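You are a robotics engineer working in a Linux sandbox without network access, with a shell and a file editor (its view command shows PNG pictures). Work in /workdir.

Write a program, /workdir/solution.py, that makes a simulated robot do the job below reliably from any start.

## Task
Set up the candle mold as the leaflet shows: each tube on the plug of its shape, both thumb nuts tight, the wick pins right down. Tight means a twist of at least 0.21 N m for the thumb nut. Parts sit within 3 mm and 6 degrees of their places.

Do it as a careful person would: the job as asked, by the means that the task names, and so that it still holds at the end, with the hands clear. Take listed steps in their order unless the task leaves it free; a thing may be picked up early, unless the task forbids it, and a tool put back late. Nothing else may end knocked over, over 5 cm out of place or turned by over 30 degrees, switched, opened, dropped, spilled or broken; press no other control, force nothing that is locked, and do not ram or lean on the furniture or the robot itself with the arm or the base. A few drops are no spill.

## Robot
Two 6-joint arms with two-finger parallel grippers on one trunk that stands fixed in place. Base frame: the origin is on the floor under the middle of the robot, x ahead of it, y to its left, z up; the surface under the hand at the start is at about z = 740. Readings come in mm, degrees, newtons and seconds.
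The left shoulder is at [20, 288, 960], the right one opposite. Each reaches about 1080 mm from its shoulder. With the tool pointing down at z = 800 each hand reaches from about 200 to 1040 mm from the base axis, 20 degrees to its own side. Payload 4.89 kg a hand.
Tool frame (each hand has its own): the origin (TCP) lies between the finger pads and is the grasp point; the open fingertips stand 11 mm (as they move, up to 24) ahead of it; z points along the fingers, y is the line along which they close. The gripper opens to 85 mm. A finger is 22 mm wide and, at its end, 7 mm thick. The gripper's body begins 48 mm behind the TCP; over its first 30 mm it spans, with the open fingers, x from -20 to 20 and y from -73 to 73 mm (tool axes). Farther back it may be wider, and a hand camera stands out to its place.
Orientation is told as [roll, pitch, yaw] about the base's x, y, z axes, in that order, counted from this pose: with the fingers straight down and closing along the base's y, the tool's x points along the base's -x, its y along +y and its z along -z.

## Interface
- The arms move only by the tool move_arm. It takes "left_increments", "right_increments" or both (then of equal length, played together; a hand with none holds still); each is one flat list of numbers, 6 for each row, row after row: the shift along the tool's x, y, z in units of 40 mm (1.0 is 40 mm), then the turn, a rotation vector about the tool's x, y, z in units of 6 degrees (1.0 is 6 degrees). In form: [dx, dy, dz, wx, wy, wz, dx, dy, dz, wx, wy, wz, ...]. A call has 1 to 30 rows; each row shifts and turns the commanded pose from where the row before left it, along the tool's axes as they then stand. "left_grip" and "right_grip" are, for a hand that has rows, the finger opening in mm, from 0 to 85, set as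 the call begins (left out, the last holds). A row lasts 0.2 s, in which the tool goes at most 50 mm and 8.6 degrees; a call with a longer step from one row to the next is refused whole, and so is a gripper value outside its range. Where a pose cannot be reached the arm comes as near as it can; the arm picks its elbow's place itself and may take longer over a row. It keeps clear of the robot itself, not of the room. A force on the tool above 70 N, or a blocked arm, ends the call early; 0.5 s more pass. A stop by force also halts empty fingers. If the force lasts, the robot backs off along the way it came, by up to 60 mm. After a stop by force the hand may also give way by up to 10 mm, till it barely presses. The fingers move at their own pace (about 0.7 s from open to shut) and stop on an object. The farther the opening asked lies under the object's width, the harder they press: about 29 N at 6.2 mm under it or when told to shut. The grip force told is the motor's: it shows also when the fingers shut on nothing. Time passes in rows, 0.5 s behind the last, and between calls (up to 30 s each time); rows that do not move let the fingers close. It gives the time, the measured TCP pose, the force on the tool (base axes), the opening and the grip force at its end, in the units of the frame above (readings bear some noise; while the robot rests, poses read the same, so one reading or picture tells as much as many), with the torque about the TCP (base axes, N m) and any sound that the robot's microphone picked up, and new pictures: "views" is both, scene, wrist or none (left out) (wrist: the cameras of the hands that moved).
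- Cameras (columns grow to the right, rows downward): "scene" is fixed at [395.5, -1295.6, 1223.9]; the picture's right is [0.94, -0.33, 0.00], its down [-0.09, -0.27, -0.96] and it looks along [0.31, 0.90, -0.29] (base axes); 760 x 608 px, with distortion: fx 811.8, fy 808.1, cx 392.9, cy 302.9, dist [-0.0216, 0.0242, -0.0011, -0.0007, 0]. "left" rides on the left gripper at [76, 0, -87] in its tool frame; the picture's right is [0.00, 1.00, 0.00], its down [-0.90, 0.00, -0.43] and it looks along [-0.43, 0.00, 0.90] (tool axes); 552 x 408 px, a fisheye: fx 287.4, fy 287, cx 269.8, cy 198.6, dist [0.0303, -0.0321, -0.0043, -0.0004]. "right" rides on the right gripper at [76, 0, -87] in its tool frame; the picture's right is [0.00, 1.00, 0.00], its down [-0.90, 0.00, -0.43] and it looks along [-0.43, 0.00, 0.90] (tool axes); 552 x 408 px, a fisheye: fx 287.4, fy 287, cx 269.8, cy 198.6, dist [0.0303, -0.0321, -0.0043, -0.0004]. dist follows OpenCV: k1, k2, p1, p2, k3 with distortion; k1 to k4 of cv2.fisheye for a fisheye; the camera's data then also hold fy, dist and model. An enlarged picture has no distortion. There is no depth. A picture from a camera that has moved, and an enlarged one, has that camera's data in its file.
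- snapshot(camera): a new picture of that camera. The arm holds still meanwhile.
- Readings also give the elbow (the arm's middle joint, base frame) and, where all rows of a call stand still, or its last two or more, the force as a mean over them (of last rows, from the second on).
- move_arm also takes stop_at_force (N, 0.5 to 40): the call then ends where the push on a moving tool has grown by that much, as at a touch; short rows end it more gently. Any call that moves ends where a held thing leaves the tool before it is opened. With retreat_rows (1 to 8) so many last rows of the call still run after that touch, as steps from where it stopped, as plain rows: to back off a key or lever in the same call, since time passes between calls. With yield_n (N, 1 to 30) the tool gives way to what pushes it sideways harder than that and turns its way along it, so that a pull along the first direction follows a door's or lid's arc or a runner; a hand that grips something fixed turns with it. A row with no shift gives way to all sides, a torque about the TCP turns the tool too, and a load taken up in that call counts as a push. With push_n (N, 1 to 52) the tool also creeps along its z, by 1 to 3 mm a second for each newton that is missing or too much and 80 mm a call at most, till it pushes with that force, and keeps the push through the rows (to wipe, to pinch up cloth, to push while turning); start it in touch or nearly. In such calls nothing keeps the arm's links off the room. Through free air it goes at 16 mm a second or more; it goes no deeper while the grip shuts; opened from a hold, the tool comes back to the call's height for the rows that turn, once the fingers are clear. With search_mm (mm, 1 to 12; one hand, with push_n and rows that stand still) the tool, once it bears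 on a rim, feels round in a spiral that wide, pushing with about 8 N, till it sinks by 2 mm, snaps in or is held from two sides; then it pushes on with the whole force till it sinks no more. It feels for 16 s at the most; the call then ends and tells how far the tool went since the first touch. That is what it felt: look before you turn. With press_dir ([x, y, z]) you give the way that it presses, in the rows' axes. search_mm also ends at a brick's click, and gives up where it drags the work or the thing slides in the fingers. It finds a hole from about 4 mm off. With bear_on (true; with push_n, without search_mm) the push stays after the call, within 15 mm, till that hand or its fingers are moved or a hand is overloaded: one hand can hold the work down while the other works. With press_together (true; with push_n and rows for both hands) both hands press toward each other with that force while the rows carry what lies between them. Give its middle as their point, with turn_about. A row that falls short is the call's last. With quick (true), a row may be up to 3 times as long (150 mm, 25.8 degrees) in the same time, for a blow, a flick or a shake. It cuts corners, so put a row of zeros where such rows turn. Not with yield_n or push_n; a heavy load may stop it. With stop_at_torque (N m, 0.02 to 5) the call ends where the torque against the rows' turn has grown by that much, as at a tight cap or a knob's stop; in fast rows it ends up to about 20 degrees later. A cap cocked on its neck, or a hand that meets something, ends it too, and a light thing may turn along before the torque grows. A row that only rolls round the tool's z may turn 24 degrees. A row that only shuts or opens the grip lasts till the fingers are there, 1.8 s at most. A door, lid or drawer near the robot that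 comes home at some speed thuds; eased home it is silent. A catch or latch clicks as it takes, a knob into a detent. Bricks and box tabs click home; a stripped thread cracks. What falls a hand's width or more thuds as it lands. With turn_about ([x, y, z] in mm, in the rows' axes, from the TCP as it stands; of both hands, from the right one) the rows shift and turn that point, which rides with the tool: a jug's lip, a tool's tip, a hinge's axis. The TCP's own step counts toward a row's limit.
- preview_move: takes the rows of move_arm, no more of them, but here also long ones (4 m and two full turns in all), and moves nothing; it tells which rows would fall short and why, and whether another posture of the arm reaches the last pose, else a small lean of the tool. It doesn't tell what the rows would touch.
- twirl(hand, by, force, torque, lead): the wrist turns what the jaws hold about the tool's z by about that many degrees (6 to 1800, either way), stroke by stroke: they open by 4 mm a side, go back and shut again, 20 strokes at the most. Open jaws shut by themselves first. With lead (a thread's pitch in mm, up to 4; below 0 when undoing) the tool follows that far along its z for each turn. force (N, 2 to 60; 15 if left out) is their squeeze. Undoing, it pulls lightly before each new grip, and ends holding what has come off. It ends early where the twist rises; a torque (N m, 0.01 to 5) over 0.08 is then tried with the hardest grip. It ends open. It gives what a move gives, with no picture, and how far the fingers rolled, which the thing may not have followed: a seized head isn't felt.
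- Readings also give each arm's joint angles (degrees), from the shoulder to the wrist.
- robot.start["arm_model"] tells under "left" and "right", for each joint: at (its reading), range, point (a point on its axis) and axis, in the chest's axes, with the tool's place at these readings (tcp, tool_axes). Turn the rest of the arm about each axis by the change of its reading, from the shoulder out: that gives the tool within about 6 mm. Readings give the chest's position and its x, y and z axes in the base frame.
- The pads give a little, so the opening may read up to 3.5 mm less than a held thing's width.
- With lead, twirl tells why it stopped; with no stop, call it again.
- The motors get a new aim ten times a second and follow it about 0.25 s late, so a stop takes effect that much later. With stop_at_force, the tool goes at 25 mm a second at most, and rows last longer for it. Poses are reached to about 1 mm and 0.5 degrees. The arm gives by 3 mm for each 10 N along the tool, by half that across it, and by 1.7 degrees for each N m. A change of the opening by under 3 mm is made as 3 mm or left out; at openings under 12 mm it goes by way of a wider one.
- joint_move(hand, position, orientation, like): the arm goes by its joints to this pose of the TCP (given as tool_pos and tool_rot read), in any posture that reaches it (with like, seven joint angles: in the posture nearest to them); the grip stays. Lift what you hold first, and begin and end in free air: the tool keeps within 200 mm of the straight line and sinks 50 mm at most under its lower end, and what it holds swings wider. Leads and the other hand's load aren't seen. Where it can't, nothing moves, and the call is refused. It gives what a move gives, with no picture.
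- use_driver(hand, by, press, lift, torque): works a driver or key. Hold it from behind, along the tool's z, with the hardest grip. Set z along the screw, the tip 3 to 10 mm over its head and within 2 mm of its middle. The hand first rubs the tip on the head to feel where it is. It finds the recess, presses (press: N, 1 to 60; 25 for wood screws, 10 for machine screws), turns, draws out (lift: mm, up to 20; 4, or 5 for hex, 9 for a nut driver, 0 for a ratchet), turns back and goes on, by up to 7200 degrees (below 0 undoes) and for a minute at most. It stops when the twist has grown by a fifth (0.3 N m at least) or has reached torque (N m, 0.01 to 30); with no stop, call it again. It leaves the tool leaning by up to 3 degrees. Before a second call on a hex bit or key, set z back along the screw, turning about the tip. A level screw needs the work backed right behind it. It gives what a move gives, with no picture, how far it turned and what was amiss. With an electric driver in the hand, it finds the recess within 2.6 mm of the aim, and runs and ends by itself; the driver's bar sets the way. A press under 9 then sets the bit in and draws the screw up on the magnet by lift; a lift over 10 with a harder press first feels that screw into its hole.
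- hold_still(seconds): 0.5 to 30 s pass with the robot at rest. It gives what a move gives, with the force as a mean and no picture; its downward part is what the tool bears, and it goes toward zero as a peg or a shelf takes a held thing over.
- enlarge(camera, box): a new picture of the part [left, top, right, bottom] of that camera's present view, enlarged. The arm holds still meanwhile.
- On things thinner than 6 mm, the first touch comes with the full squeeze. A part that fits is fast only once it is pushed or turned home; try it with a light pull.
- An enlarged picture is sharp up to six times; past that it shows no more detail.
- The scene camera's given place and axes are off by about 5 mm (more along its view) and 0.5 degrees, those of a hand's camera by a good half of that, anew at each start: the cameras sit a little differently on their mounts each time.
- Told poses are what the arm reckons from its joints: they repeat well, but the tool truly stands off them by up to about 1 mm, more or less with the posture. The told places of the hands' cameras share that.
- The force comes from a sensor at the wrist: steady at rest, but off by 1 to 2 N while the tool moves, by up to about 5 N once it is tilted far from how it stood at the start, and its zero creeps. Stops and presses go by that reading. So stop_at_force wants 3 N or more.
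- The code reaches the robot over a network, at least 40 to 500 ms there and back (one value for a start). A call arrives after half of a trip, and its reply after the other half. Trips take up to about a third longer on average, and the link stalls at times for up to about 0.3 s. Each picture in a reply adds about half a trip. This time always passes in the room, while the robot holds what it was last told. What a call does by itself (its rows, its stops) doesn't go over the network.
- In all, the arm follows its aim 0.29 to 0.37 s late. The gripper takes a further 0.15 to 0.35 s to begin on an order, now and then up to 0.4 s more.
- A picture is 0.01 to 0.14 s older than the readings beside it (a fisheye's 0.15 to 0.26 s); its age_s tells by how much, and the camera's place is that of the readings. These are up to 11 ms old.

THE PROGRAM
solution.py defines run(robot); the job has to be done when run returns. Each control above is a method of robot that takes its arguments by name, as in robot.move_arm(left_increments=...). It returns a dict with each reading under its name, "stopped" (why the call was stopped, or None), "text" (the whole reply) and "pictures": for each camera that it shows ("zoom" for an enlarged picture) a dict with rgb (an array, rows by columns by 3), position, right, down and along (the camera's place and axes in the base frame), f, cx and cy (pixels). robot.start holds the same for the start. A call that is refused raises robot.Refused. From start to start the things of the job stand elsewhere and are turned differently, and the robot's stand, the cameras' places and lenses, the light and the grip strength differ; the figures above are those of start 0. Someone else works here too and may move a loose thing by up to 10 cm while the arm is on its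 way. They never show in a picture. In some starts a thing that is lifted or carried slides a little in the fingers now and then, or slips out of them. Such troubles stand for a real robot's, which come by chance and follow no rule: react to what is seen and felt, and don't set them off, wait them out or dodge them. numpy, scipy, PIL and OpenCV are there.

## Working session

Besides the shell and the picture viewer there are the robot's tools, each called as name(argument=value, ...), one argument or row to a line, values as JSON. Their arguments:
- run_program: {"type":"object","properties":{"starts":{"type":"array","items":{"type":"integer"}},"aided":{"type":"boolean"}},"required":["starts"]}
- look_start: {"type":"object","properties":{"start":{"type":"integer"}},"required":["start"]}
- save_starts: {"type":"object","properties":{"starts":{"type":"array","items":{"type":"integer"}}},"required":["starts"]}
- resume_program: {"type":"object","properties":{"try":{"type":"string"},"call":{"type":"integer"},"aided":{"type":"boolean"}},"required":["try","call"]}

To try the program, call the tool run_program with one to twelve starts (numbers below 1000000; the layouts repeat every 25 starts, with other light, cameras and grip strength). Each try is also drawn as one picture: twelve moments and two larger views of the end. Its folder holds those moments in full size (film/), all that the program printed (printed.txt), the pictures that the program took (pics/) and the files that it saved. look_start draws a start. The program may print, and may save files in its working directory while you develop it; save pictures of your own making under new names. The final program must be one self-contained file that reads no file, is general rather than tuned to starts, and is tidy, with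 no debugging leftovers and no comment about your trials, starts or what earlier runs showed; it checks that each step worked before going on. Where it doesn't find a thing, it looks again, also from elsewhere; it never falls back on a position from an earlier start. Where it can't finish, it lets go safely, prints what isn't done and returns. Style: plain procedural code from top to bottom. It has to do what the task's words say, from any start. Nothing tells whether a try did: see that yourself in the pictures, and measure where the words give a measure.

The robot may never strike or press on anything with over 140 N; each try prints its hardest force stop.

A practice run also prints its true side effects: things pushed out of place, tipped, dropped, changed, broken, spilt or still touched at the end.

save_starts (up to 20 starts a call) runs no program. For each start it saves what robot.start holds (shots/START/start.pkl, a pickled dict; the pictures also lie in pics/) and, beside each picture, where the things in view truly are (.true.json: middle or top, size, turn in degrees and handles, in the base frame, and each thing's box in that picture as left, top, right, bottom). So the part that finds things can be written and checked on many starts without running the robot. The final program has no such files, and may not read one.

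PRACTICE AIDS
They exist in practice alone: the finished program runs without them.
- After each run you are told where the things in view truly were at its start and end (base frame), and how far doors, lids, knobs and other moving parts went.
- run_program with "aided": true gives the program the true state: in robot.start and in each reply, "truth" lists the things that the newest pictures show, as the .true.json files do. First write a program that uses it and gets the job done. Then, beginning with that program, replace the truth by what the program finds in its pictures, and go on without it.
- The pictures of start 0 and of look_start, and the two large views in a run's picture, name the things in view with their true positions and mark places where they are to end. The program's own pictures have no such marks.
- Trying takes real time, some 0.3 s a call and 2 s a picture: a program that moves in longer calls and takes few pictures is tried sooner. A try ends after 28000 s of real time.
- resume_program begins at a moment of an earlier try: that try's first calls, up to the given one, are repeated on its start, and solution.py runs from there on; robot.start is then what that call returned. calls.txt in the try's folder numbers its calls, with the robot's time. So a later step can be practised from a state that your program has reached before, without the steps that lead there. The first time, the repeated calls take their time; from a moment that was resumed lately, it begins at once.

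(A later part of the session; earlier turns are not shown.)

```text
    fit#288 whole pin pics[101] share 0.76 n 39 [882.22 -20.59 858.89  -0.17  -0.09  23.48] d [ 0.52 -0.38  0.25 -0.1  -0.12 -0.02]
  in hand [  12.99   -0.24  121.44  179.93   -7.11 -179.99] gap 14.7 29.8
  hover [ 69.87  -0.02 118.7   -0.17  -0.09  29.98]
    t962 move_arm right {'stop_at_force': 5} [868.0, -25.4, 879.4] F [0.1, 0.4, 0.2] M [-0.06, -0.03, 0.02] gap 14.7 30.0 stopped in row 11 (right hand): the force on the tool changed by as much as was asked; the commanded pose now 
  touch True [70.6  -0.24 17.3  -0.17 -0.09 29.98]
    t964 move_arm right {'right_grip': 27.0} [868.0, -25.4, 879.4] F [0.0, 0.3, -0.4] M [-0.04, -0.01, 0.03] gap 27.5 0.1 
    fit#289 pin pics[102] share 0.52 n 50 [869.39 -24.75 757.97   0.    -0.11  23.49] d [-0.39 -0.01 -0.03  0.   -0.11 -0.  ]
    fit#290 pin pics[102] share 0.50 n 48 [869.59 -24.66 757.62   0.01  -0.07  23.49] d [-0.18 -0.01 -0.37  0.01 -0.07 -0.  ]
== mark 549 end t=965 real=1991
ALL DONE

start 45: the program ran to its end; ended at 834 s after 443 calls; force stops 0; side effects: none; picture: runs/022_start45/film.png
truly, at the start (base frame, mm): mold base middle [770.0, -127.0, 805.0], turned -78.0 degrees; mold seal middle [819.0, -432.0, 760.0], turned -175.0 degrees; round mold tube middle [700.0, 231.0, 777.0], turned 30.0 degrees; hexagonal mold tube middle [676.0, 75.0, 777.0], turned 11.0 degrees; square mold tube middle [829.0, 112.0, 777.0], turned 138.0 degrees; clamp bar middle [942.0, -525.0, 760.0], turned 4.0 degrees; wick pin middle [925.0, -226.0, 802.0], turned -90.0 degrees; wick pin middle [922.0, -277.0, 802.0], turned -90.0 degrees; wick pin middle [924.0, -326.0, 802.0], turned -90.0 degrees; thumb nut middle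 [794.0, -390.0, 748.0], turned -159.0 degrees; thumb nut middle [706.0, -342.0, 748.0], turned -111.0 degrees
truly, at the end (base frame, mm): mold base middle [770.0, -127.0, 805.0], turned -78.0 degrees; mold seal middle [770.0, -127.0, 764.0], turned 102.0 degrees; round mold tube middle [785.0, -196.0, 801.0], turned -18.0 degrees; hexagonal mold tube middle [770.0, -127.0, 801.0], turned -77.0 degrees; square mold tube middle [755.0, -59.0, 801.0], turned 102.0 degrees; clamp bar middle [770.0, -127.0, 845.0], turned 102.0 degrees; wick pin middle [769.0, -127.0, 814.0], turned -78.0 degrees; wick pin middle [784.0, -196.0, 814.0], turned -102.0 degrees; wick pin middle [755.0, -59.0, 814.0], turned -64.0 degrees; thumb nut middle [797.0, -250.0, 859.0], turned 125.0 degrees; thumb nut middle [743.0, -5.0, 859.0], turned -50.0 degrees
26.7 0.0 
    fit#357 pin pics[90] share 0.68 n 65 [ 769.55 -126.93  758.      0.04   -0.11   12.27] d [-0.37  0.47 -0.    0.04 -0.12 -0.  ]
    fit#358 pin pics[90] share 0.65 n 63 [ 769.79 -126.98  757.32   -0.01   -0.07   12.27] d [-0.16  0.38 -0.68 -0.01 -0.07  0.  ]
== mark 421 pin t=796 real=1593
pin grip right 2.5 [ 920.94 -276.96  866.01 -179.91    0.43 -180.  ]
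    fit#359 pin pics[91] share 0.81 n 78 [ 922.24 -277.29  745.29   -0.25   -0.59    0.  ] d [ 0.39 -0.15 -0.53 -0.17 -0.16  0.  ]
    fit#360 pin pics[91] share 0.80 n 77 [ 921.98 -277.28  745.49   -0.25   -0.5     0.  ] d [ 0.13 -0.15 -0.32 -0.16 -0.07  0.  ]
    t805 move_arm right {'right_grip': 0.0} [921.6, -276.5, 865.5] F [0.5, 0.0, -0.3] M [-0.01, 0.04, -0.02] gap 14.8 28.8 
    fit#361 whole pin pics[92] share 0.86 n 43 [ 931.92 -275.52  889.      0.81   -5.01   -0.2 ] d [ 0.53  0.98 -0.64  0.51 -0.41 -0.  ]
    fit#362 whole pin pics[92] share 0.85 n 42 [ 931.83 -275.53  889.18    0.79   -5.03   -0.2 ] d [ 0.45  0.98 -0.45  0.49 -0.43 -0.  ]
  in hand [  -0.53    0.98  120.84 -179.49    0.41 -180.  ] gap 14.8 28.7
    fit#363 bar over mold pics[93] share 0.82 n 96 [ 769.93 -127.05  838.96   -0.     -0.01  102.26] d [ 0.28  0.03 -0.04 -0.   -0.01 -0.  ]
    fit#364 bar over mold pics[93] share 0.82 n 95 [ 769.92 -127.07  838.99   -0.     -0.    102.26] d [ 0.26  0.04 -0.01 -0.   -0.   -0.01]
    fit#365 whole pin pics[94] share 0.62 n 31 [ 816.22 -190.24  858.28   -0.63   -2.04   12.44] d [ 4.2  -1.23 -0.48 -0.54 -2.03  0.03]
    fit#366 whole pin pics[94] share 0.80 n 40 [ 812.23 -190.98  858.94   -0.56    0.07   12.41] d [ 0.15 -1.09  0.18 -0.47  0.08  0.  ]
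  in hand [  -0.68   -0.11  120.67 -179.96    0.33  180.  ] gap 14.8 29.2
  hover [ 69.96   0.5  119.18   0.03  -0.23  90.14]
    t826 move_arm right {'stop_at_force': 5} [784.9, -195.2, 877.3] F [1.0, -0.7, 0.4] M [0.04, 0.0, -0.02] gap 14.8 28.9 stopped in row 11 (right hand): the force on the tool changed by as much as was asked; the commanded pose now 
  touch True [69.89  0.83 16.68  0.03 -0.33 90.14]
    t827 move_arm right {'right_grip': 27.0} [784.3, -194.7, 877.5] F [0.5, -0.2, -0.3] M [0.04, 0.06, -0.02] gap 27.5 0.0 
    fit#367 pin pics[95] share 0.70 n 68 [ 784.53 -195.64  757.63    0.06   -0.09   12.26] d [-0.31 -0.13 -0.32  0.06 -0.09 -0.  ]
    fit#368 pin pics[95] share 0.70 n 67 [ 784.62 -195.62  757.4     0.06   -0.07   12.26] d [-0.21 -0.13 -0.55  0.06 -0.07 -0.  ]
== mark 441 end t=829 real=1648
ALL DONE

start 48: the program ran to its end; ended at 745 s after 397 calls; force stops 0; side effects: none; picture: runs/022_start48/film.png
truly, at the start (base frame, mm): mold base middle [663.0, 40.0, 805.0], turned 88.0 degrees; mold seal middle [697.0, -227.0, 759.0], turned 150.0 degrees; round mold tube middle [675.0, 310.0, 777.0], turned -110.0 degrees; hexagonal mold tube middle [829.0, 110.0, 777.0], turned 81.0 degrees; square mold tube middle [932.0, 171.0, 777.0], turned -59.0 degrees; clamp bar middle [751.0, -523.0, 746.0], turned -106.0 degrees; wick pin middle [888.0, -32.0, 802.0], turned -72.0 degrees; wick pin middle [902.0, -81.0, 802.0], turned -72.0 degrees; wick pin middle [919.0, -127.0, 802.0], turned -72.0 degrees; thumb nut middle [738.0, -193.0, 748.0], turned -104.0 degrees; thumb nut middle [820.0, -213.0, 748.0], turned -104.0 degrees; parts rest middle [802.0, -332.0, 747.0], turned -14.0 degrees
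truly, at the end (base frame, mm): mold base middle [663.0, 40.0, 805.0], turned 88.0 degrees; mold seal middle [663.0, 40.0, 764.0], turned 88.0 degrees; round mold tube middle [661.0, -30.0, 801.0], turned -158.0 degrees; hexagonal mold tube middle [663.0, 40.0, 801.0], turned 28.0 degrees; square mold tube middle [665.0, 109.0, 801.0], turned 178.0 degrees; clamp bar middle [662.0, 40.0, 845.0], turned 88.0 degrees; wick pin middle [660.0, -30.0, 814.0], turned -118.0 degrees; wick pin middle [664.0, 109.0, 814.0], turned -59.0 degrees; wick pin middle [662.0, 40.0, 814.0], turned -58.0 degrees; thumb nut middle [667.0, 165.0, 859.0], turned 169.0 degrees; thumb nut middle [658.0, -85.0, 859.0], turned -39.0 degrees
07, 0.02] gap 14.7 35.7 stopped in row 11 (right hand): the force on the tool changed by as much as was asked; the commanded pose now 
  touch True [ -0.26  -0.63  18.15   0.26   0.04 -74.94]
    t699 move_arm right {'right_grip': 27.0} [659.7, 37.4, 878.9] F [-0.3, 0.0, 1.7] M [-0.03, 0.0, 0.01] gap 27.6 0.0 
    fit#237 pin pics[78] share 0.60 n 57 [662.75  39.96 756.34  -0.12   0.12  12.73] d [ 0.8  -0.34 -1.66 -0.12  0.12 -0.  ]
    fit#238 pin pics[78] share 0.50 n 48 [662.17  39.89 757.76   0.04   0.06  12.73] d [ 0.22 -0.27 -0.24  0.04  0.06  0.  ]
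== mark 373 pin t=701 real=1432
pin grip right 4.7 [ 899.82  -82.37  867.14  179.99    8.23 -165.  ]
    fit#239 pin pics[79] share 0.72 n 69 [901.51 -81.3  745.36  -0.19  -0.45   0.  ] d [-1.11  0.29 -0.57 -0.27 -0.22  0.  ]
    fit#240 pin pics[79] share 0.71 n 68 [901.34 -81.32 745.56  -0.18  -0.41   0.  ] d [-1.28  0.26 -0.37 -0.26 -0.19  0.  ]
    t710 move_arm right {'right_grip': 0.0} [898.7, -81.4, 866.4] F [-0.1, 0.3, 1.7] M [-0.03, 0.07, 0.03] gap 14.7 35.5 
    fit#241 whole pin pics[80] share 0.90 n 46 [903.14 -80.08 888.19  -0.33  -1.01   0.06] d [ 1.78  0.8  -0.09  0.05 -0.9   0.01]
    fit#242 whole pin pics[80] share 0.87 n 44 [903.1  -80.04 888.22  -0.24  -0.97   0.06] d [ 1.74  0.84 -0.06  0.14 -0.87  0.01]
  in hand [  12.58    0.31  120.73  177.97   -6.82 -164.9 ] gap 14.7 35.6
    fit#243 bar over mold pics[81] share 0.82 n 81 [662.11  39.63 838.99  -0.    -0.   -92.28] d [ 0.48  0.23 -0.01 -0.   -0.   -0.02]
    fit#244 bar over mold pics[81] share 0.82 n 81 [662.1   39.69 839.    -0.    -0.   -92.28] d [ 0.41  0.22 -0.   -0.   -0.   -0.01]
    fit#245 whole pin pics[82] share 0.91 n 46 [690.43 122.98 858.37   0.04  -0.11  12.52] d [-0.01 -0.11 -0.37  0.09 -0.01 -0.  ]
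    fit#246 whole pin pics[82] share 0.92 n 46 [690.4  122.95 858.47   0.02  -0.14  12.52] d [-0.05 -0.13 -0.27  0.08 -0.03 -0.  ]
  in hand [  12.69    0.2   120.99  178.05   -6.79 -164.9 ] gap 14.7 36.4
  hover [ 70.33  -0.39 118.68   0.02  -0.14 -75.2 ]
  touch True [ 70.52  -0.19  16.98   0.02  -0.14 -75.2 ]
    t737 move_arm right {'right_grip': 27.0} [663.0, 108.5, 878.5] F [-0.7, 0.0, 0.9] M [-0.03, -0.06, 0.03] gap 27.6 0.0 
    fit#247 pin pics[83] share 0.64 n 61 [664.92 109.57 756.94  -0.11  -0.1   12.72] d [ 0.01 -0.07 -1.06 -0.11 -0.1   0.  ]
    fit#248 pin pics[83] share 0.63 n 61 [664.84 109.59 756.97  -0.08  -0.07  12.72] d [-0.05 -0.04 -1.03 -0.08 -0.07  0.  ]
== mark 395 end t=739 real=1493
ALL DONE

start 33: the program ran to its end; ended at 791 s after 428 calls; force stops 0; side effects: none; picture: runs/022_start33/film.png
truly, at the start (base frame, mm): mold base middle [715.0, -53.0, 805.0], turned 8.0 degrees; mold seal middle [709.0, -360.0, 762.0], turned -1.0 degrees; round mold tube middle [872.0, 293.0, 777.0], turned -107.0 degrees; hexagonal mold tube middle [676.0, 146.0, 777.0], turned -155.0 degrees; square mold tube middle [878.0, 89.0, 777.0], turned 22.0 degrees; clamp bar middle [999.0, -481.0, 746.0], turned -69.0 degrees; wick pin middle [957.0, -118.0, 802.0], turned -107.0 degrees; wick pin middle [940.0, -166.0, 802.0], turned -107.0 degrees; wick pin middle [927.0, -213.0, 802.0], turned -107.0 degrees; thumb nut middle [622.0, -311.0, 748.0], turned -87.0 degrees; thumb nut middle [783.0, -163.0, 748.0], turned 126.0 degrees; mold leaflet middle [1048.0, 164.0, 873.0], turned -84.0 degrees; parts rest middle [724.0, -425.0, 747.0], turned 3.0 degrees
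truly, at the end (base frame, mm): mold base middle [715.0, -53.0, 805.0], turned 8.0 degrees; mold seal middle [716.0, -52.0, 764.0], turned 8.0 degrees; round mold tube middle [646.0, -62.0, 801.0], turned -144.0 degrees; hexagonal mold tube middle [715.0, -52.0, 801.0], turned -172.0 degrees; square mold tube middle [785.0, -42.0, 801.0], turned 8.0 degrees; clamp bar middle [715.0, -53.0, 845.0], turned 8.0 degrees; wick pin middle [784.0, -43.0, 814.0], turned -99.0 degrees; wick pin middle [715.0, -53.0, 814.0], turned -118.0 degrees; wick pin middle [645.0, -62.0, 814.0], turned -84.0 degrees; thumb nut middle [839.0, -35.0, 859.0], turned -128.0 degrees; thumb nut middle [592.0, -70.0, 859.0], turned 131.0 degrees
0.14, 0.0] gap 27.5 0.1 
    fit#328 pin pics[85] share 0.53 n 51 [714.7  -53.58 757.65   0.08  -0.11   8.05] d [-0.37 -0.07 -0.53  0.07 -0.1  -0.  ]
    fit#329 pin pics[85] share 0.52 n 50 [714.89 -53.54 757.33   0.05  -0.07   8.05] d [-0.18 -0.06 -0.84  0.04 -0.06 -0.  ]
== mark 393 pin t=710 real=1530
  found pin:table
pin grip right 7.1 [ 952.99 -118.42  867.55  179.88   14.77 -165.03]
    fit#350 pin pics[92] share 0.57 n 55 [ 958.23 -118.46  744.88   -0.8    -0.08    0.  ] d [ 1.19 -1.39 -0.94 -0.85 -0.33  0.  ]
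    fit#351 pin pics[92] share 0.34 n 33 [ 957.27 -117.24  745.69    0.      0.21    0.  ] d [ 0.23 -0.17 -0.14 -0.05 -0.04  0.  ]
    t765 move_arm right {'right_grip': 0.0} [953.5, -117.6, 867.4] F [-0.4, -1.0, -0.9] M [0.16, -0.08, 0.04] gap 14.7 32.8 
    fit#352 whole pin pics[93] share 0.63 n 32 [ 964.52 -117.01  889.78    0.09   -3.31    0.02] d [-2.26 -1.    0.37 -0.27  0.94 -0.03]
    fit#353 whole pin pics[93] share 0.89 n 46 [ 962.37 -117.62  889.76   -0.28   -2.22    0.01] d [-4.4  -1.61  0.52 -0.64  2.04 -0.05]
  in hand [  31.29   -0.41  117.08  175.34  -16.51 -164.3 ] gap 14.7 33.1
    fit#354 bar over mold pics[94] share 0.94 n 65 [ 715.13  -54.14  838.94   -0.     -0.01 -171.98] d [ 2.03 -0.07 -0.06 -0.   -0.01 -0.33]
    fit#355 bar over mold pics[94] share 0.94 n 65 [ 715.16  -54.16  838.98   -0.     -0.   -171.97] d [ 2.   -0.05 -0.02 -0.   -0.   -0.32]
    fit#356 whole pin pics[95] share 0.82 n 42 [809.71 -33.7  858.95  -0.06   0.44   7.79] d [-0.18  0.24  0.26  0.06  0.34  0.04]
    fit#357 whole pin pics[95] share 0.83 n 41 [809.66 -33.73 859.08  -0.06   0.38   7.79] d [-0.24  0.22  0.39  0.06  0.28  0.04]
  in hand [  31.35   -0.14  116.65  175.41  -16.78 -164.31] gap 14.7 33.0
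  hover [ 69.73   0.17 119.18  -0.32  -0.11  -0.24]
    t784 move_arm right {'stop_at_force': 5} [779.5, -44.9, 879.0] F [-0.6, -0.5, -0.6] M [0.11, -0.21, 0.03] gap 14.7 32.7 stopped in row 11 (right hand): the force on the tool changed by as much as was asked; the commanded pose now 
  touch True [70.49  1.51 18.41  0.12 -0.3   0.27]
    t785 move_arm right {'right_grip': 27.0} [779.4, -44.9, 878.9] F [-0.8, -0.9, -1.3] M [0.15, -0.14, 0.03] gap 27.5 0.2 
    fit#358 pin pics[96] share 0.41 n 40 [784.36 -43.42 757.39  -0.34   0.02   8.02] d [ 0.07  0.95 -0.54 -0.35  0.01 -0.  ]
    fit#359 pin pics[96] share 0.40 n 38 [784.15 -43.59 757.94  -0.35  -0.07   8.02] d [-0.17  0.82  0.02 -0.35 -0.07  0.  ]
== mark 426 end t=786 real=1678
ALL DONE

start 26: the program ran to its end; ended at 840 s after 446 calls; force stops 0; side effects: none; picture: runs/022_start26/film.png
truly, at the start (base frame, mm): mold base middle [732.0, -109.0, 805.0], turned 97.0 degrees; mold seal middle [845.0, -440.0, 762.0], turned 0.0 degrees; round mold tube middle [864.0, 181.0, 777.0], turned 73.0 degrees; hexagonal mold tube middle [937.0, -41.0, 777.0], turned -82.0 degrees; square mold tube middle [919.0, 92.0, 777.0], turned 29.0 degrees; clamp bar middle [833.0, -611.0, 754.0], turned -138.0 degrees; wick pin middle [881.0, -179.0, 802.0], turned -89.0 degrees; wick pin middle [880.0, -230.0, 802.0], turned -89.0 degrees; wick pin middle [883.0, -279.0, 802.0], turned -89.0 degrees; thumb nut middle [649.0, -362.0, 748.0], turned -99.0 degrees; thumb nut middle [778.0, -368.0, 748.0], turned -79.0 degrees; parts rest middle [845.0, -472.0, 747.0], turned 0.0 degrees; pin block middle [882.0, -230.0, 758.0], turned -89.0 degrees
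truly, at the end (base frame, mm): mold base middle [732.0, -109.0, 805.0], turned 97.0 degrees; mold seal middle [731.0, -109.0, 764.0], turned 97.0 degrees; round mold tube middle [740.0, -178.0, 801.0], turned 125.0 degrees; hexagonal mold tube middle [731.0, -108.0, 801.0], turned -23.0 degrees; square mold tube middle [723.0, -39.0, 801.0], turned 8.0 degrees; clamp bar middle [732.0, -108.0, 845.0], turned -83.0 degrees; wick pin middle [732.0, -108.0, 814.0], turned -81.0 degrees; wick pin middle [740.0, -178.0, 814.0], turned -82.0 degrees; wick pin middle [722.0, -39.0, 814.0], turned -66.0 degrees; thumb nut middle [748.0, -233.0, 859.0], turned 174.0 degrees; thumb nut middle [715.0, 15.0, 859.0], turned -14.0 degrees
p 27.5 0.0 
    fit#245 pin pics[80] share 0.59 n 57 [ 732.26 -107.79  758.18   -0.27    0.21    6.96] d [ 0.5  -0.29  0.19 -0.27  0.21 -0.  ]
    fit#246 pin pics[80] share 0.53 n 51 [ 732.06 -107.57  758.8    -0.12    0.13    6.96] d [ 0.34 -0.05  0.81 -0.12  0.13 -0.  ]
== mark 423 pin t=798 real=1575
pin grip right 2.5 [ 878.27 -230.07  865.91 -179.91    0.11 -180.  ]
    fit#247 pin pics[81] share 0.76 n 73 [ 880.09 -229.74  744.89   -0.23   -0.32    0.  ] d [ 1.58  0.51 -0.82 -0.14 -0.21  0.  ]
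    fit#248 pin pics[81] share 0.75 n 72 [ 879.7  -229.73  745.19   -0.22   -0.18    0.  ] d [ 1.2   0.52 -0.52 -0.13 -0.07  0.  ]
    t807 move_arm right {'right_grip': 0.0} [879.6, -229.0, 866.2] F [0.6, -0.3, 0.6] M [-0.03, 0.11, 0.01] gap 14.7 43.3 
    fit#249 whole pin pics[82] share 0.61 n 31 [ 881.79 -229.51  888.1    -0.64   -1.06   -0.  ] d [ 0.73  1.17 -0.6   0.06 -0.56 -0.01]
    fit#250 whole pin pics[82] share 0.38 n 19 [ 881.63 -229.32  888.67   -0.1    -0.76    0.  ] d [ 0.58  1.35 -0.04  0.6  -0.26 -0.  ]
  in hand [  -0.73    1.17  120.8  -179.94    0.56 -179.99] gap 14.7 42.8
    fit#251 bar over mold pics[83] share 0.85 n 85 [ 731.88 -107.8   838.97    0.     -0.     96.96] d [-0.26 -0.12 -0.03  0.   -0.    0.  ]
    fit#252 bar over mold pics[83] share 0.84 n 85 [ 731.86 -107.78  838.99    0.     -0.     96.96] d [-0.24 -0.11 -0.01  0.   -0.    0.  ]
    fit#253 whole pin pics[84] share 0.79 n 40 [ 769.3  -174.47  860.05   -0.03   -0.39    6.99] d [ 0.37 -0.51  0.05 -0.09 -0.03  0.  ]
    fit#254 whole pin pics[84] share 0.79 n 40 [ 769.29 -174.48  860.09   -0.08   -0.41    6.99] d [ 0.36 -0.53  0.09 -0.13 -0.05  0.  ]
  in hand [  -1.1     0.65  120.75  179.97    0.59 -179.99] gap 14.7 42.4
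  hover [ 70.14   0.21 118.48  -0.03  -0.29  90.03]
    t831 move_arm right {'stop_at_force': 5} [740.8, -177.9, 878.0] F [-0.2, -0.8, 1.3] M [0.05, -0.01, 0.01] gap 14.7 42.8 stopped in row 11 (right hand): the force on the tool changed by as much as was asked; the commanded pose now 
  touch True [70.02  0.83 17.28 -0.03 -0.29 90.03]
    t832 move_arm right {'right_grip': 27.0} [740.8, -177.9, 877.9] F [0.0, -0.8, 0.3] M [0.07, 0.01, 0.0] gap 27.5 0.0 
    fit#255 pin pics[85] share 0.69 n 66 [ 740.19 -177.36  757.42    0.01   -0.04    6.96] d [-0.18 -0.06 -0.55  0.01 -0.04 -0.  ]
    fit#256 pin pics[85] share 0.68 n 66 [ 740.24 -177.35  757.32    0.01   -0.04    6.96] d [-0.13 -0.05 -0.65  0.01 -0.04 -0.  ]
== mark 444 end t=834 real=1634
ALL DONE

start 35: the program ran to its end; ended at 760 s after 411 calls; force stops 0; side effects: none; picture: runs/022_start35/film.png
truly, at the start (base frame, mm): mold base middle [758.0, -62.0, 805.0], turned -79.0 degrees; mold seal middle [803.0, -377.0, 762.0], turned 177.0 degrees; round mold tube middle [775.0, 290.0, 777.0], turned -72.0 degrees; hexagonal mold tube middle [744.0, 164.0, 777.0], turned -25.0 degrees; square mold tube middle [870.0, 139.0, 777.0], turned 100.0 degrees; clamp bar middle [906.0, -541.0, 755.0], turned -23.0 degrees; wick pin middle [932.0, -155.0, 802.0], turned -107.0 degrees; wick pin middle [915.0, -204.0, 802.0], turned -107.0 degrees; wick pin middle [903.0, -251.0, 802.0], turned -107.0 degrees; thumb nut middle [721.0, -273.0, 748.0], turned -108.0 degrees; thumb nut middle [777.0, -288.0, 748.0], turned -166.0 degrees; parts rest middle [774.0, -417.0, 747.0], turned -18.0 degrees; pin block middle [917.0, -204.0, 758.0], turned -107.0 degrees
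truly, at the end (base frame, mm): mold base middle [758.0, -62.0, 805.0], turned -79.0 degrees; mold seal middle [758.0, -62.0, 764.0], turned -79.0 degrees; round mold tube middle [744.0, 7.0, 801.0], turned -105.0 degrees; hexagonal mold tube middle [758.0, -62.0, 801.0], turned -79.0 degrees; square mold tube middle [772.0, -131.0, 801.0], turned 11.0 degrees; clamp bar middle [758.0, -62.0, 845.0], turned 101.0 degrees; wick pin middle [932.0, -155.0, 802.0], turned -107.0 degrees; wick pin middle [915.0, -204.0, 802.0], turned -107.0 degrees; wick pin middle [903.0, -251.0, 802.0], turned -107.0 degrees; thumb nut middle [782.0, -185.0, 859.0], turned -172.0 degrees; thumb nut middle [734.0, 60.0, 859.0], turned -140.0 degrees; pin block middle [917.0, -204.0, 758.0], turned -107.0 degrees; mold leaflet middle [1104.0, 36.0, 873.0], turned -87.0 degrees
7, 0.02] gap 38.0 0.0 
  TIGHTENED -125.0 118
    fit#236 nut pics[75] share 0.70 n 66 [ 782.88 -185.11  851.39   -0.12   -0.11   10.87] d [ 0.11 -0.46  0.14  0.01  0.    0.  ]
    fit#237 nut pics[75] share 0.70 n 66 [ 782.86 -185.11  851.36   -0.12   -0.11   10.87] d [ 0.09 -0.45  0.1   0.    0.    0.  ]
  left 0.25
    t725 move_arm right {'right_grip': 0.0} [782.6, -185.1, 879.9] F [-1.8, -1.3, 0.3] M [0.24, -0.26, 0.04] gap 28.8 35.9 
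  idle 0.02 now 0.04
  swing 14 -> 14 False [0.09, -0.19, 0.33] [-1.4, -1.3, 0.7]
  swing 14 -> 14 False [0.02, -0.13, 0.03] [-1.7, -1.0, 0.5]
  swing 48 -> 48 False [0.05, -0.26, 0.29] [-2.1, -0.5, 0.8]
  swing 15 -> 15 False [0.1, -0.11, 0.32] [-3.6, -1.0, 1.0]
  swing 14 -> 14 False [0.1, -0.12, 0.31] [-2.5, 0.0, 0.4]
  swing 14 -> 14 False [0.08, -0.27, 0.11] [-1.5, -0.4, 0.8]
  swing 48 -> 48 False [0.12, -0.22, 0.28] [-1.5, -1.0, 0.6]
    t734 move_arm right {'right_grip': 38.0} [782.4, -184.9, 879.8] F [-1.7, -0.5, 0.5] M [0.06, -0.26, 0.01] gap 38.0 0.2 
  TIGHTENED 125.0 167
    fit#238 nut pics[76] share 0.76 n 71 [734.83  60.64 851.33  -0.01  -0.07  25.87] d [ 0.15 -0.15 -0.15  0.01 -0.   -0.  ]
    fit#239 nut pics[76] share 0.76 n 71 [734.83  60.63 851.33  -0.02  -0.07  25.87] d [ 0.15 -0.16 -0.14  0.   -0.   -0.  ]
  left 0.19
    t747 move_arm right {'right_grip': 0.0} [734.8, 60.2, 879.3] F [-1.4, -2.7, 0.8] M [0.13, -0.27, 0.01] gap 30.0 34.7 
  idle 0.03 now 0.01
  swing 14 -> 14 False [0.04, -0.22, 0.09] [-2.5, -4.5, 1.0]
  swing 48 -> 48 False [0.05, -0.14, 0.31] [-4.0, -3.6, 0.8]
  swing 14 -> 14 False [0.04, -0.15, 0.18] [-2.6, 0.8, 0.6]
  swing 48 -> 48 False [0.13, -0.14, 0.26] [-4.2, -0.1, 0.1]
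  swing 27 -> 27 False [0.06, -0.23, 0.31] [-1.9, -1.0, 0.6]
  swing 14 -> 14 False [0.09, -0.19, 0.15] [-1.2, -0.5, 0.4]
  swing 48 -> 48 False [0.09, -0.26, 0.27] [-1.7, -1.3, 1.0]
  swing 24 -> 24 False [0.12, -0.24, 0.37] [-2.0, -1.1, -0.1]
    t758 move_arm right {'right_grip': 38.0} [734.5, 59.9, 879.6] F [-1.8, -0.9, 0.1] M [0.12, -0.25, 0.02] gap 38.0 0.1 
  TIGHTENED -125.0 238
  TROUBLE t760 the nuts do not stay tight
Traceback (most recent call last):
  File "solution.py", line 1267, in run
    try: f(Counting(robot))
         ~^^^^^^^^^^^^^^^^^
  File "solution.py", line 1297, in run
    mark('clamp');clamp(*nuts);state.tight=1
                  ~~~~~^^^^^^^
  File "solution.py", line 1204, in clamp
    raise Trouble("the nuts do not stay tight")
<run_path>.Trouble: the nuts do not stay tight

start 42: the program ran to its end; ended at 647 s after 335 calls; force stops 0; side effects: none; picture: runs/022_start42/film.png
truly, at the start (base frame, mm): mold base middle [686.0, -100.0, 805.0], turned -64.0 degrees; mold seal middle [854.0, -398.0, 762.0], turned 5.0 degrees; round mold tube middle [851.0, 268.0, 777.0], turned -88.0 degrees; hexagonal mold tube middle [911.0, 119.0, 777.0], turned -65.0 degrees; square mold tube middle [873.0, 7.0, 777.0], turned -13.0 degrees; clamp bar middle [839.0, -526.0, 754.0], turned -150.0 degrees; wick pin middle [940.0, -155.0, 802.0], turned -91.0 degrees; wick pin middle [937.0, -206.0, 802.0], turned -91.0 degrees; wick pin middle [937.0, -255.0, 802.0], turned -91.0 degrees; thumb nut middle [742.0, -306.0, 748.0], turned 114.0 degrees; thumb nut middle [821.0, -295.0, 748.0], turned -127.0 degrees; parts rest middle [857.0, -430.0, 747.0], turned 5.0 degrees
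truly, at the end (base frame, mm): mold base middle [686.0, -100.0, 805.0], turned -64.0 degrees; mold seal middle [687.0, -100.0, 764.0], turned -64.0 degrees; round mold tube middle [656.0, -37.0, 802.0], turned -122.0 degrees; hexagonal mold tube middle [687.0, -100.0, 802.0], turned -124.0 degrees; square mold tube middle [718.0, -162.0, 802.0], turned -64.0 degrees; clamp bar middle [687.0, -100.0, 845.0], turned 117.0 degrees; wick pin middle [940.0, -155.0, 802.0], turned -91.0 degrees; wick pin middle [937.0, -206.0, 802.0], turned -91.0 degrees; wick pin middle [937.0, -255.0, 802.0], turned -91.0 degrees; thumb nut middle [631.0, 12.0, 866.0], turned 170.0 degrees; thumb nut middle [742.0, -212.0, 859.0], turned -49.0 degrees; mold leaflet middle [1103.0, 29.0, 873.0], turned -89.0 degrees
161.3 ] d [ 0.04  0.28 -1.6   0.23  0.18  0.  ]
    fit#226 nut pics[66] share 0.63 n 35 [ 742.34 -212.68  878.15    0.34   -0.4   161.3 ] d [ 0.23  0.34 -1.35  0.2   0.01  0.  ]
  in hand [  -0.16   -0.11   30.49 -179.68   -0.44   30.  ] gap 28.9 22.6
  hover [ 125.12   -0.47  138.94   -0.17   -0.16 -134.78]
  touch True [ 125.07   -0.54  115.14   -0.17   -0.16 -134.78]
    t474 move_arm right {'right_grip': 41.0} [742.1, -212.4, 885.8] F [0.0, -0.1, 0.4] M [0.01, 0.01, 0.0] gap 41.6 0.0 
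    fit#227 nut pics[67] share 0.62 n 58 [ 742.05 -212.44  847.47    0.08   -0.02  161.58] d [  0.14   0.67 -10.8    0.04  -0.    -0.  ]
    fit#228 nut pics[67] share 0.09 n 8 [ 742.51 -211.97  858.89    0.04   -0.02  161.58] d [-0.15  0.09  0.62 -0.   -0.    0.  ]
  TROUBLE t476 the nut does not sit in its place
nut grip right 2.4 [ 742.07 -212.4   875.67 -179.93    0.04  116.58]
    fit#229 nut pics[68] share 0.57 n 43 [ 741.96 -212.37  847.18    0.07   -0.03  161.58] d [ 0.11 -0.04 -0.29 -0.01 -0.01  0.  ]
    fit#230 nut pics[68] share 0.56 n 42 [ 741.94 -212.32  847.29    0.07   -0.02  161.58] d [ 0.14 -0.08 -0.17 -0.   -0.    0.  ]
    t486 move_arm right {'right_grip': 0.0} [742.1, -212.2, 875.4] F [0.4, 0.2, 0.1] M [-0.04, 0.04, 0.0] gap 30.0 23.0 
    t488 move_arm right {} [742.0, -212.4, 910.4] F [-0.3, 0.6, -0.4] M [-0.1, -0.03, -0.02] gap 0.0 17.5 stopped in row 6 (right hand): the held thing left the tool; the commanded pose is now the measured one
  TROUBLE t488 stopped in row 6 (right hand): the held thing left the tool; the commanded pose is now the measured one
    t489 move_arm right {'right_grip': 12.0} [742.0, -212.4, 910.5] F [-0.1, 0.4, -0.3] M [-0.07, -0.01, -0.02] gap 12.0 0.0 
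  found nut:lost pin:table pin:table pin:table
  TROUBLE t524 a nut is not to be seen
  found nut:lost pin:table pin:table pin:table
  TROUBLE t565 a nut is not to be seen
  found nut:lost pin:table pin:table pin:table
  TROUBLE t607 a nut is not to be seen
  found nut:lost pin:table pin:table pin:table
  TROUBLE t647 a nut is not to be seen
Traceback (most recent call last):
  File "solution.py", line 1267, in run
    try: f(Counting(robot))
         ~^^^^^^^^^^^^^^^^^
  File "solution.py", line 1300, in run
    persist(install,part)
    ~~~~~~~^^^^^^^^^^^^^^
  File "solution.py", line 1084, in persist
    return step(*arguments)
  File "solution.py", line 1095, in install
    raise Trouble(f"a {part.kind} is not to be seen")
<run_path>.Trouble: a nut is not to be seen

start 47: the program ran to its end; ended at 758 s after 385 calls; force stops 0; side effects: none; picture: runs/022_start47/film.png
truly, at the start (base frame, mm): mold base middle [702.0, -152.0, 805.0], turned 11.0 degrees; mold seal middle [746.0, -460.0, 762.0], turned 18.0 degrees; round mold tube middle [776.0, 293.0, 777.0], turned -77.0 degrees; hexagonal mold tube middle [913.0, -36.0, 777.0], turned 13.0 degrees; square mold tube middle [910.0, 179.0, 777.0], turned 156.0 degrees; clamp bar middle [751.0, -593.0, 753.0], turned -140.0 degrees; wick pin middle [952.0, -236.0, 802.0], turned -99.0 degrees; wick pin middle [942.0, -286.0, 802.0], turned -99.0 degrees; wick pin middle [936.0, -335.0, 802.0], turned -99.0 degrees; thumb nut middle [721.0, -342.0, 748.0], turned 30.0 degrees; thumb nut middle [715.0, -278.0, 748.0], turned -89.0 degrees; parts rest middle [756.0, -490.0, 747.0], turned 18.0 degrees; pin block middle [943.0, -287.0, 758.0], turned -99.0 degrees
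truly, at the end (base frame, mm): mold base middle [702.0, -152.0, 805.0], turned 11.0 degrees; mold seal middle [703.0, -151.0, 764.0], turned 10.0 degrees; round mold tube middle [634.0, -165.0, 801.0], turned -112.0 degrees; hexagonal mold tube middle [702.0, -151.0, 801.0], turned 10.0 degrees; square mold tube middle [772.0, -139.0, 801.0], turned -169.0 degrees; clamp bar middle [702.0, -152.0, 845.0], turned -170.0 degrees; wick pin middle [702.0, -152.0, 814.0], turned -103.0 degrees; wick pin middle [771.0, -139.0, 814.0], turned -89.0 degrees; wick pin middle [633.0, -164.0, 814.0], turned -89.0 degrees; thumb nut middle [825.0, -129.0, 859.0], turned -52.0 degrees; thumb nut middle [579.0, -174.0, 859.0], turned -45.0 degrees
.02, 0.01] gap 27.6 0.0 
    fit#241 pin pics[78] share 0.53 n 51 [ 702.05 -151.92  758.4     0.14    0.07   -4.75] d [ 0.15 -0.43  0.29  0.15  0.07  0.  ]
    fit#242 pin pics[78] share 0.53 n 51 [ 702.02 -151.88  758.48    0.16    0.06   -4.75] d [ 0.12 -0.39  0.37  0.17  0.06  0.  ]
== mark 365 pin t=719 real=1537
pin grip right 4.3 [ 941.11 -286.39  865.92  179.94    0.43  180.  ]
    fit#243 pin pics[79] share 0.81 n 78 [ 941.74 -286.66  745.46   -0.34   -0.53    0.  ] d [-0.27 -0.39 -0.26 -0.4  -0.11  0.  ]
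    fit#244 pin pics[79] share 0.81 n 78 [ 941.62 -286.63  745.54   -0.32   -0.49   -0.  ] d [-0.38 -0.36 -0.18 -0.37 -0.06  0.  ]
    t729 move_arm right {'right_grip': 0.0} [940.0, -285.8, 865.4] F [0.0, -0.2, 0.4] M [0.02, -0.01, 0.0] gap 14.8 35.8 
    fit#245 whole pin pics[80] share 0.94 n 47 [ 950.93 -285.2   889.69    0.08   -4.67    0.  ] d [ 1.66 -0.35  0.34 -0.42 -0.47  0.01]
    fit#246 whole pin pics[80] share 0.93 n 47 [ 950.94 -285.17  889.67    0.14   -4.67    0.  ] d [ 1.66 -0.31  0.32 -0.36 -0.47  0.01]
  in hand [ -1.66  -0.35 119.86 179.58   0.47 179.99] gap 14.8 35.8
    fit#247 bar over mold pics[81] share 0.92 n 84 [ 701.69 -151.34  839.05   -0.     -0.     10.21] d [-0.22  0.17  0.05 -0.   -0.   -0.03]
    fit#248 bar over mold pics[81] share 0.92 n 83 [ 701.71 -151.34  839.01   -0.     -0.     10.22] d [-0.2   0.18  0.01 -0.   -0.   -0.03]
    fit#249 whole pin pics[82] share 0.78 n 39 [ 798.04 -134.18  859.88    0.02   -0.08   10.  ] d [-0.41  0.07  0.15  0.14 -0.   -0.  ]
    fit#250 whole pin pics[82] share 0.78 n 39 [ 798.1  -134.19  859.68   -0.01   -0.03   10.  ] d [-0.36  0.05 -0.05  0.11  0.04 -0.  ]
  in hand [ -1.24  -0.28 119.71 179.72   0.48 179.99] gap 14.8 35.8
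  hover [ 70.25  -0.09 119.13   0.02  -0.08  -0.21]
    t749 move_arm right {'stop_at_force': 5} [770.9, -139.4, 877.4] F [0.2, -1.1, 1.1] M [0.13, 0.03, 0.0] gap 14.8 36.6 stopped in row 11 (right hand): the force on the tool changed by as much as was asked; the commanded pose now 
  touch True [70.64 -0.16 17.63  0.02 -0.08 -0.21]
    t751 move_arm right {'right_grip': 27.0} [770.9, -139.4, 877.4] F [-0.1, -1.0, 0.3] M [0.13, -0.01, 0.01] gap 27.2 0.1 
    fit#251 pin pics[83] share 0.59 n 57 [ 770.89 -138.65  758.15   -0.05    0.15   10.21] d [ 0.35  0.23  0.1  -0.05  0.15 -0.  ]
    fit#252 pin pics[83] share 0.59 n 56 [ 770.8  -138.71  758.47   -0.07    0.1    10.21] d [ 0.26  0.19  0.42 -0.07  0.1  -0.  ]
== mark 383 end t=753 real=1595
ALL DONE

start 37: the program ran to its end; ended at 797 s after 415 calls; force stops 0; side effects: none; picture: runs/022_start37/film.png
truly, at the start (base frame, mm): mold base middle [668.0, -108.0, 805.0], turned -145.0 degrees; mold seal middle [924.0, -373.0, 762.0], turned 7.0 degrees; round mold tube middle [833.0, 258.0, 777.0], turned -163.0 degrees; hexagonal mold tube middle [728.0, 137.0, 777.0], turned -64.0 degrees; square mold tube middle [861.0, 27.0, 777.0], turned 89.0 degrees; clamp bar middle [814.0, -556.0, 746.0], turned 172.0 degrees; wick pin middle [914.0, -91.0, 802.0], turned -81.0 degrees; wick pin middle [920.0, -142.0, 802.0], turned -81.0 degrees; wick pin middle [930.0, -190.0, 802.0], turned -81.0 degrees; thumb nut middle [727.0, -279.0, 748.0], turned 25.0 degrees; thumb nut middle [880.0, -264.0, 748.0], turned -73.0 degrees
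truly, at the end (base frame, mm): mold base middle [668.0, -108.0, 805.0], turned -145.0 degrees; mold seal middle [668.0, -108.0, 764.0], turned 35.0 degrees; round mold tube middle [611.0, -148.0, 801.0], turned -173.0 degrees; hexagonal mold tube middle [668.0, -107.0, 801.0], turned -85.0 degrees; square mold tube middle [725.0, -67.0, 801.0], turned 125.0 degrees; clamp bar middle [669.0, -108.0, 845.0], turned -145.0 degrees; wick pin middle [610.0, -147.0, 814.0], turned -76.0 degrees; wick pin middle [726.0, -69.0, 814.0], turned -76.0 degrees; wick pin middle [669.0, -108.0, 814.0], turned -59.0 degrees; thumb nut middle [566.0, -179.0, 859.0], turned 30.0 degrees; thumb nut middle [771.0, -36.0, 859.0], turned -118.0 degrees
, -0.1, -0.01] gap 27.4 0.0 
    fit#238 pin pics[79] share 0.51 n 49 [ 669.69 -108.72  758.9    -0.03    0.02   19.51] d [-0.05  0.25  0.83 -0.03  0.02 -0.  ]
    fit#239 pin pics[79] share 0.51 n 49 [ 669.76 -108.76  758.86   -0.06    0.01   19.51] d [-0.    0.19  0.79 -0.06  0.01 -0.  ]
== mark 393 pin t=754 real=1498
pin grip right 4.7 [ 917.32 -144.26  867.14  179.99    8.01 -165.  ]
    fit#240 pin pics[80] share 0.65 n 62 [ 920.63 -143.63  745.62   -0.37   -0.11    0.  ] d [ 0.96 -0.03 -0.3  -0.38 -0.11  0.  ]
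    fit#241 pin pics[80] share 0.65 n 62 [ 920.48 -143.61  745.8    -0.33   -0.08    0.  ] d [ 0.81 -0.01 -0.12 -0.35 -0.08  0.  ]
    t764 move_arm right {'right_grip': 0.0} [918.5, -144.0, 866.6] F [-0.7, 0.4, -0.3] M [-0.05, -0.11, 0.0] gap 14.8 43.5 
    fit#242 whole pin pics[81] share 0.83 n 42 [ 922.3  -142.38  887.62    0.31   -0.81   -0.11] d [ 1.7   0.55 -0.08  0.38 -0.68  0.01]
    fit#243 whole pin pics[81] share 0.82 n 42 [ 922.29 -142.41  887.65    0.27   -0.82   -0.11] d [ 1.69  0.52 -0.04  0.34 -0.7   0.01]
  in hand [  12.71    0.09  120.7   178.3    -7.04 -164.89] gap 14.8 44.2
    fit#244 bar over mold pics[82] share 0.72 n 74 [ 669.47 -109.04  838.99   -0.     -0.   -145.48] d [ 0.35 -0.12 -0.01 -0.   -0.    0.02]
    fit#245 bar over mold pics[82] share 0.72 n 75 [ 669.47 -109.03  839.     -0.     -0.   -145.48] d [ 0.33 -0.12 -0.   -0.   -0.    0.01]
    fit#246 whole pin pics[83] share 0.77 n 39 [753.09 -59.65 859.06   0.25   0.06   4.73] d [-0.06  0.23 -0.   -0.02 -0.05  0.01]
    fit#247 whole pin pics[83] share 0.78 n 39 [753.13 -59.61 859.03   0.29   0.06   4.73] d [-0.02  0.27 -0.03  0.02 -0.05  0.01]
  in hand [  12.67    0.35  120.73  178.33   -6.99 -164.91] gap 14.8 43.8
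  hover [ 70.15   0.44 119.74   0.29   0.06 -29.79]
    t788 move_arm right {'stop_at_force': 5} [725.4, -70.0, 878.4] F [-0.3, 1.4, 0.0] M [-0.1, -0.14, -0.01] gap 14.8 43.9 stopped in row 11 (right hand): the force on the tool changed by as much as was asked; the commanded pose now 
  touch True [ 70.82   0.35  17.04   0.29   0.06 -29.79]
    t789 move_arm right {'right_grip': 27.0} [724.4, -70.5, 878.5] F [-0.7, 0.6, -0.3] M [-0.09, -0.1, 0.0] gap 27.4 0.1 
    fit#248 pin pics[84] share 0.52 n 49 [726.85 -69.49 758.41   0.14  -0.06   4.52] d [-0.31 -0.11  0.41  0.14 -0.06 -0.  ]
    fit#249 pin pics[84] share 0.49 n 47 [727.05 -69.49 758.09   0.08  -0.03   4.52] d [-0.11 -0.13  0.09  0.08 -0.03 -0.  ]
== mark 413 end t=791 real=1576
ALL DONE

start 27: the program ran to its end; ended at 540 s after 226 calls; force stops 0; side effects: none; picture: runs/022_start27/film.png
truly, at the start (base frame, mm): mold base middle [674.0, -65.0, 805.0], turned -22.0 degrees; mold seal middle [927.0, -423.0, 762.0], turned 170.0 degrees; round mold tube middle [740.0, 192.0, 777.0], turned -56.0 degrees; hexagonal mold tube middle [839.0, 91.0, 777.0], turned 128.0 degrees; square mold tube middle [929.0, 88.0, 777.0], turned -104.0 degrees; clamp bar middle [858.0, -564.0, 746.0], turned -8.0 degrees; wick pin middle [893.0, -78.0, 802.0], turned -76.0 degrees; wick pin middle [903.0, -128.0, 802.0], turned -76.0 degrees; wick pin middle [916.0, -175.0, 802.0], turned -76.0 degrees; thumb nut middle [703.0, -306.0, 748.0], turned -91.0 degrees; thumb nut middle [729.0, -249.0, 748.0], turned -123.0 degrees; parts rest middle [839.0, -420.0, 747.0], turned 0.0 degrees
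truly, at the end (base frame, mm): mold base middle [674.0, -65.0, 805.0], turned -22.0 degrees; mold seal middle [674.0, -65.0, 764.0], turned 158.0 degrees; round mold tube middle [740.0, -91.0, 802.0], turned -72.0 degrees; hexagonal mold tube middle [675.0, -65.0, 802.0], turned 98.0 degrees; square mold tube middle [554.0, -147.0, 765.0], turned 51.0 degrees; clamp bar middle [858.0, -564.0, 746.0], turned -8.0 degrees; wick pin middle [893.0, -78.0, 802.0], turned -76.0 degrees; wick pin middle [903.0, -128.0, 802.0], turned -76.0 degrees; wick pin middle [916.0, -175.0, 802.0], turned -76.0 degrees; thumb nut middle [703.0, -306.0, 748.0], turned -91.0 degrees; thumb nut middle [729.0, -249.0, 748.0], turned -123.0 degrees; mold leaflet middle [1084.0, -5.0, 873.0], turned -90.0 degrees; pin block middle [904.0, -128.0, 758.0], turned -76.0 degrees
] F [0.2, 1.2, -0.3] M [-0.18, 0.03, -0.01] gap 50.1 22.8 
    fit#245 square pics[39] share 0.16 n 11 [934.21  89.28 890.77  -4.37   0.13  76.14] d [ 1.47  0.17  0.02 -0.57 -0.54 -0.15]
    fit#246 square pics[39] share 0.08 n 5 [934.66  89.05 890.8   -3.86  -0.3   76.4 ] d [ 1.34 -0.32  0.02 -0.06 -1.    0.08]
  TROUBLE t300 the square is not in the fingers as it should be
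    fit#247 base pics[40] share 0.95 n 115 [675.44 -64.48 739.93  -0.06  -0.12 -21.59] d [ 0.3   0.05 -0.07 -0.06 -0.12 -0.08]
    fit#248 base pics[40] share 0.92 n 111 [675.35 -64.46 739.95  -0.03  -0.06 -21.61] d [ 0.21  0.03 -0.05 -0.03 -0.06 -0.1 ]
    t313 move_arm left {'stop_at_force': 8} [608.5, -38.7, 856.7] F [-0.2, 0.3, 0.7] M [-0.2, -0.06, -0.01] gap 50.1 23.3 stopped in row 11 (left hand): the force on the tool changed by as much as was asked; the commanded pose now l
  TROUBLE t313 stopped in row 11 (left hand): the force on the tool changed by as much as was asked; the commanded pose now lies on the
    t319 move_arm left {} [596.3, -70.7, 956.4] F [-0.4, 0.7, -0.7] M [-0.1, -0.07, -0.02] gap 39.3 0.0 stopped in row 4 (left hand): the held thing left the tool; the commanded pose is now the measured one
  TROUBLE t319 stopped in row 4 (left hand): the held thing left the tool; the commanded pose is now the measured one
    t321 move_arm left {'left_grip': 12.0} [596.4, -70.6, 956.3] F [-0.2, 0.6, -0.6] M [-0.09, -0.02, -0.02] gap 12.0 0.1 
  found square:lost bar:table nut:table nut:table pin:table pin:table pin:table
  TROUBLE t359 a square is not to be seen
  found square:lost bar:table nut:table nut:table pin:table pin:table pin:table
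  TROUBLE t403 a square is not to be seen
  found square:lost bar:table nut:table nut:table pin:table pin:table pin:table
  TROUBLE t449 a square is not to be seen
  found square:lost bar:table nut:table nut:table pin:table pin:table pin:table
  TROUBLE t494 a square is not to be seen
  found square:lost bar:table nut:table nut:table pin:table pin:table pin:table
  TROUBLE t540 a square is not to be seen
Traceback (most recent call last):
  File "solution.py", line 1267, in run
    try: f(Counting(robot))
         ~^^^^^^^^^^^^^^^^^
  File "solution.py", line 1300, in run
    persist(install,part)
    ~~~~~~~^^^^^^^^^^^^^^
  File "solution.py", line 1084, in persist
    return step(*arguments)
  File "solution.py", line 1095, in install
    raise Trouble(f"a {part.kind} is not to be seen")
<run_path>.Trouble: a square is not to be seen
```

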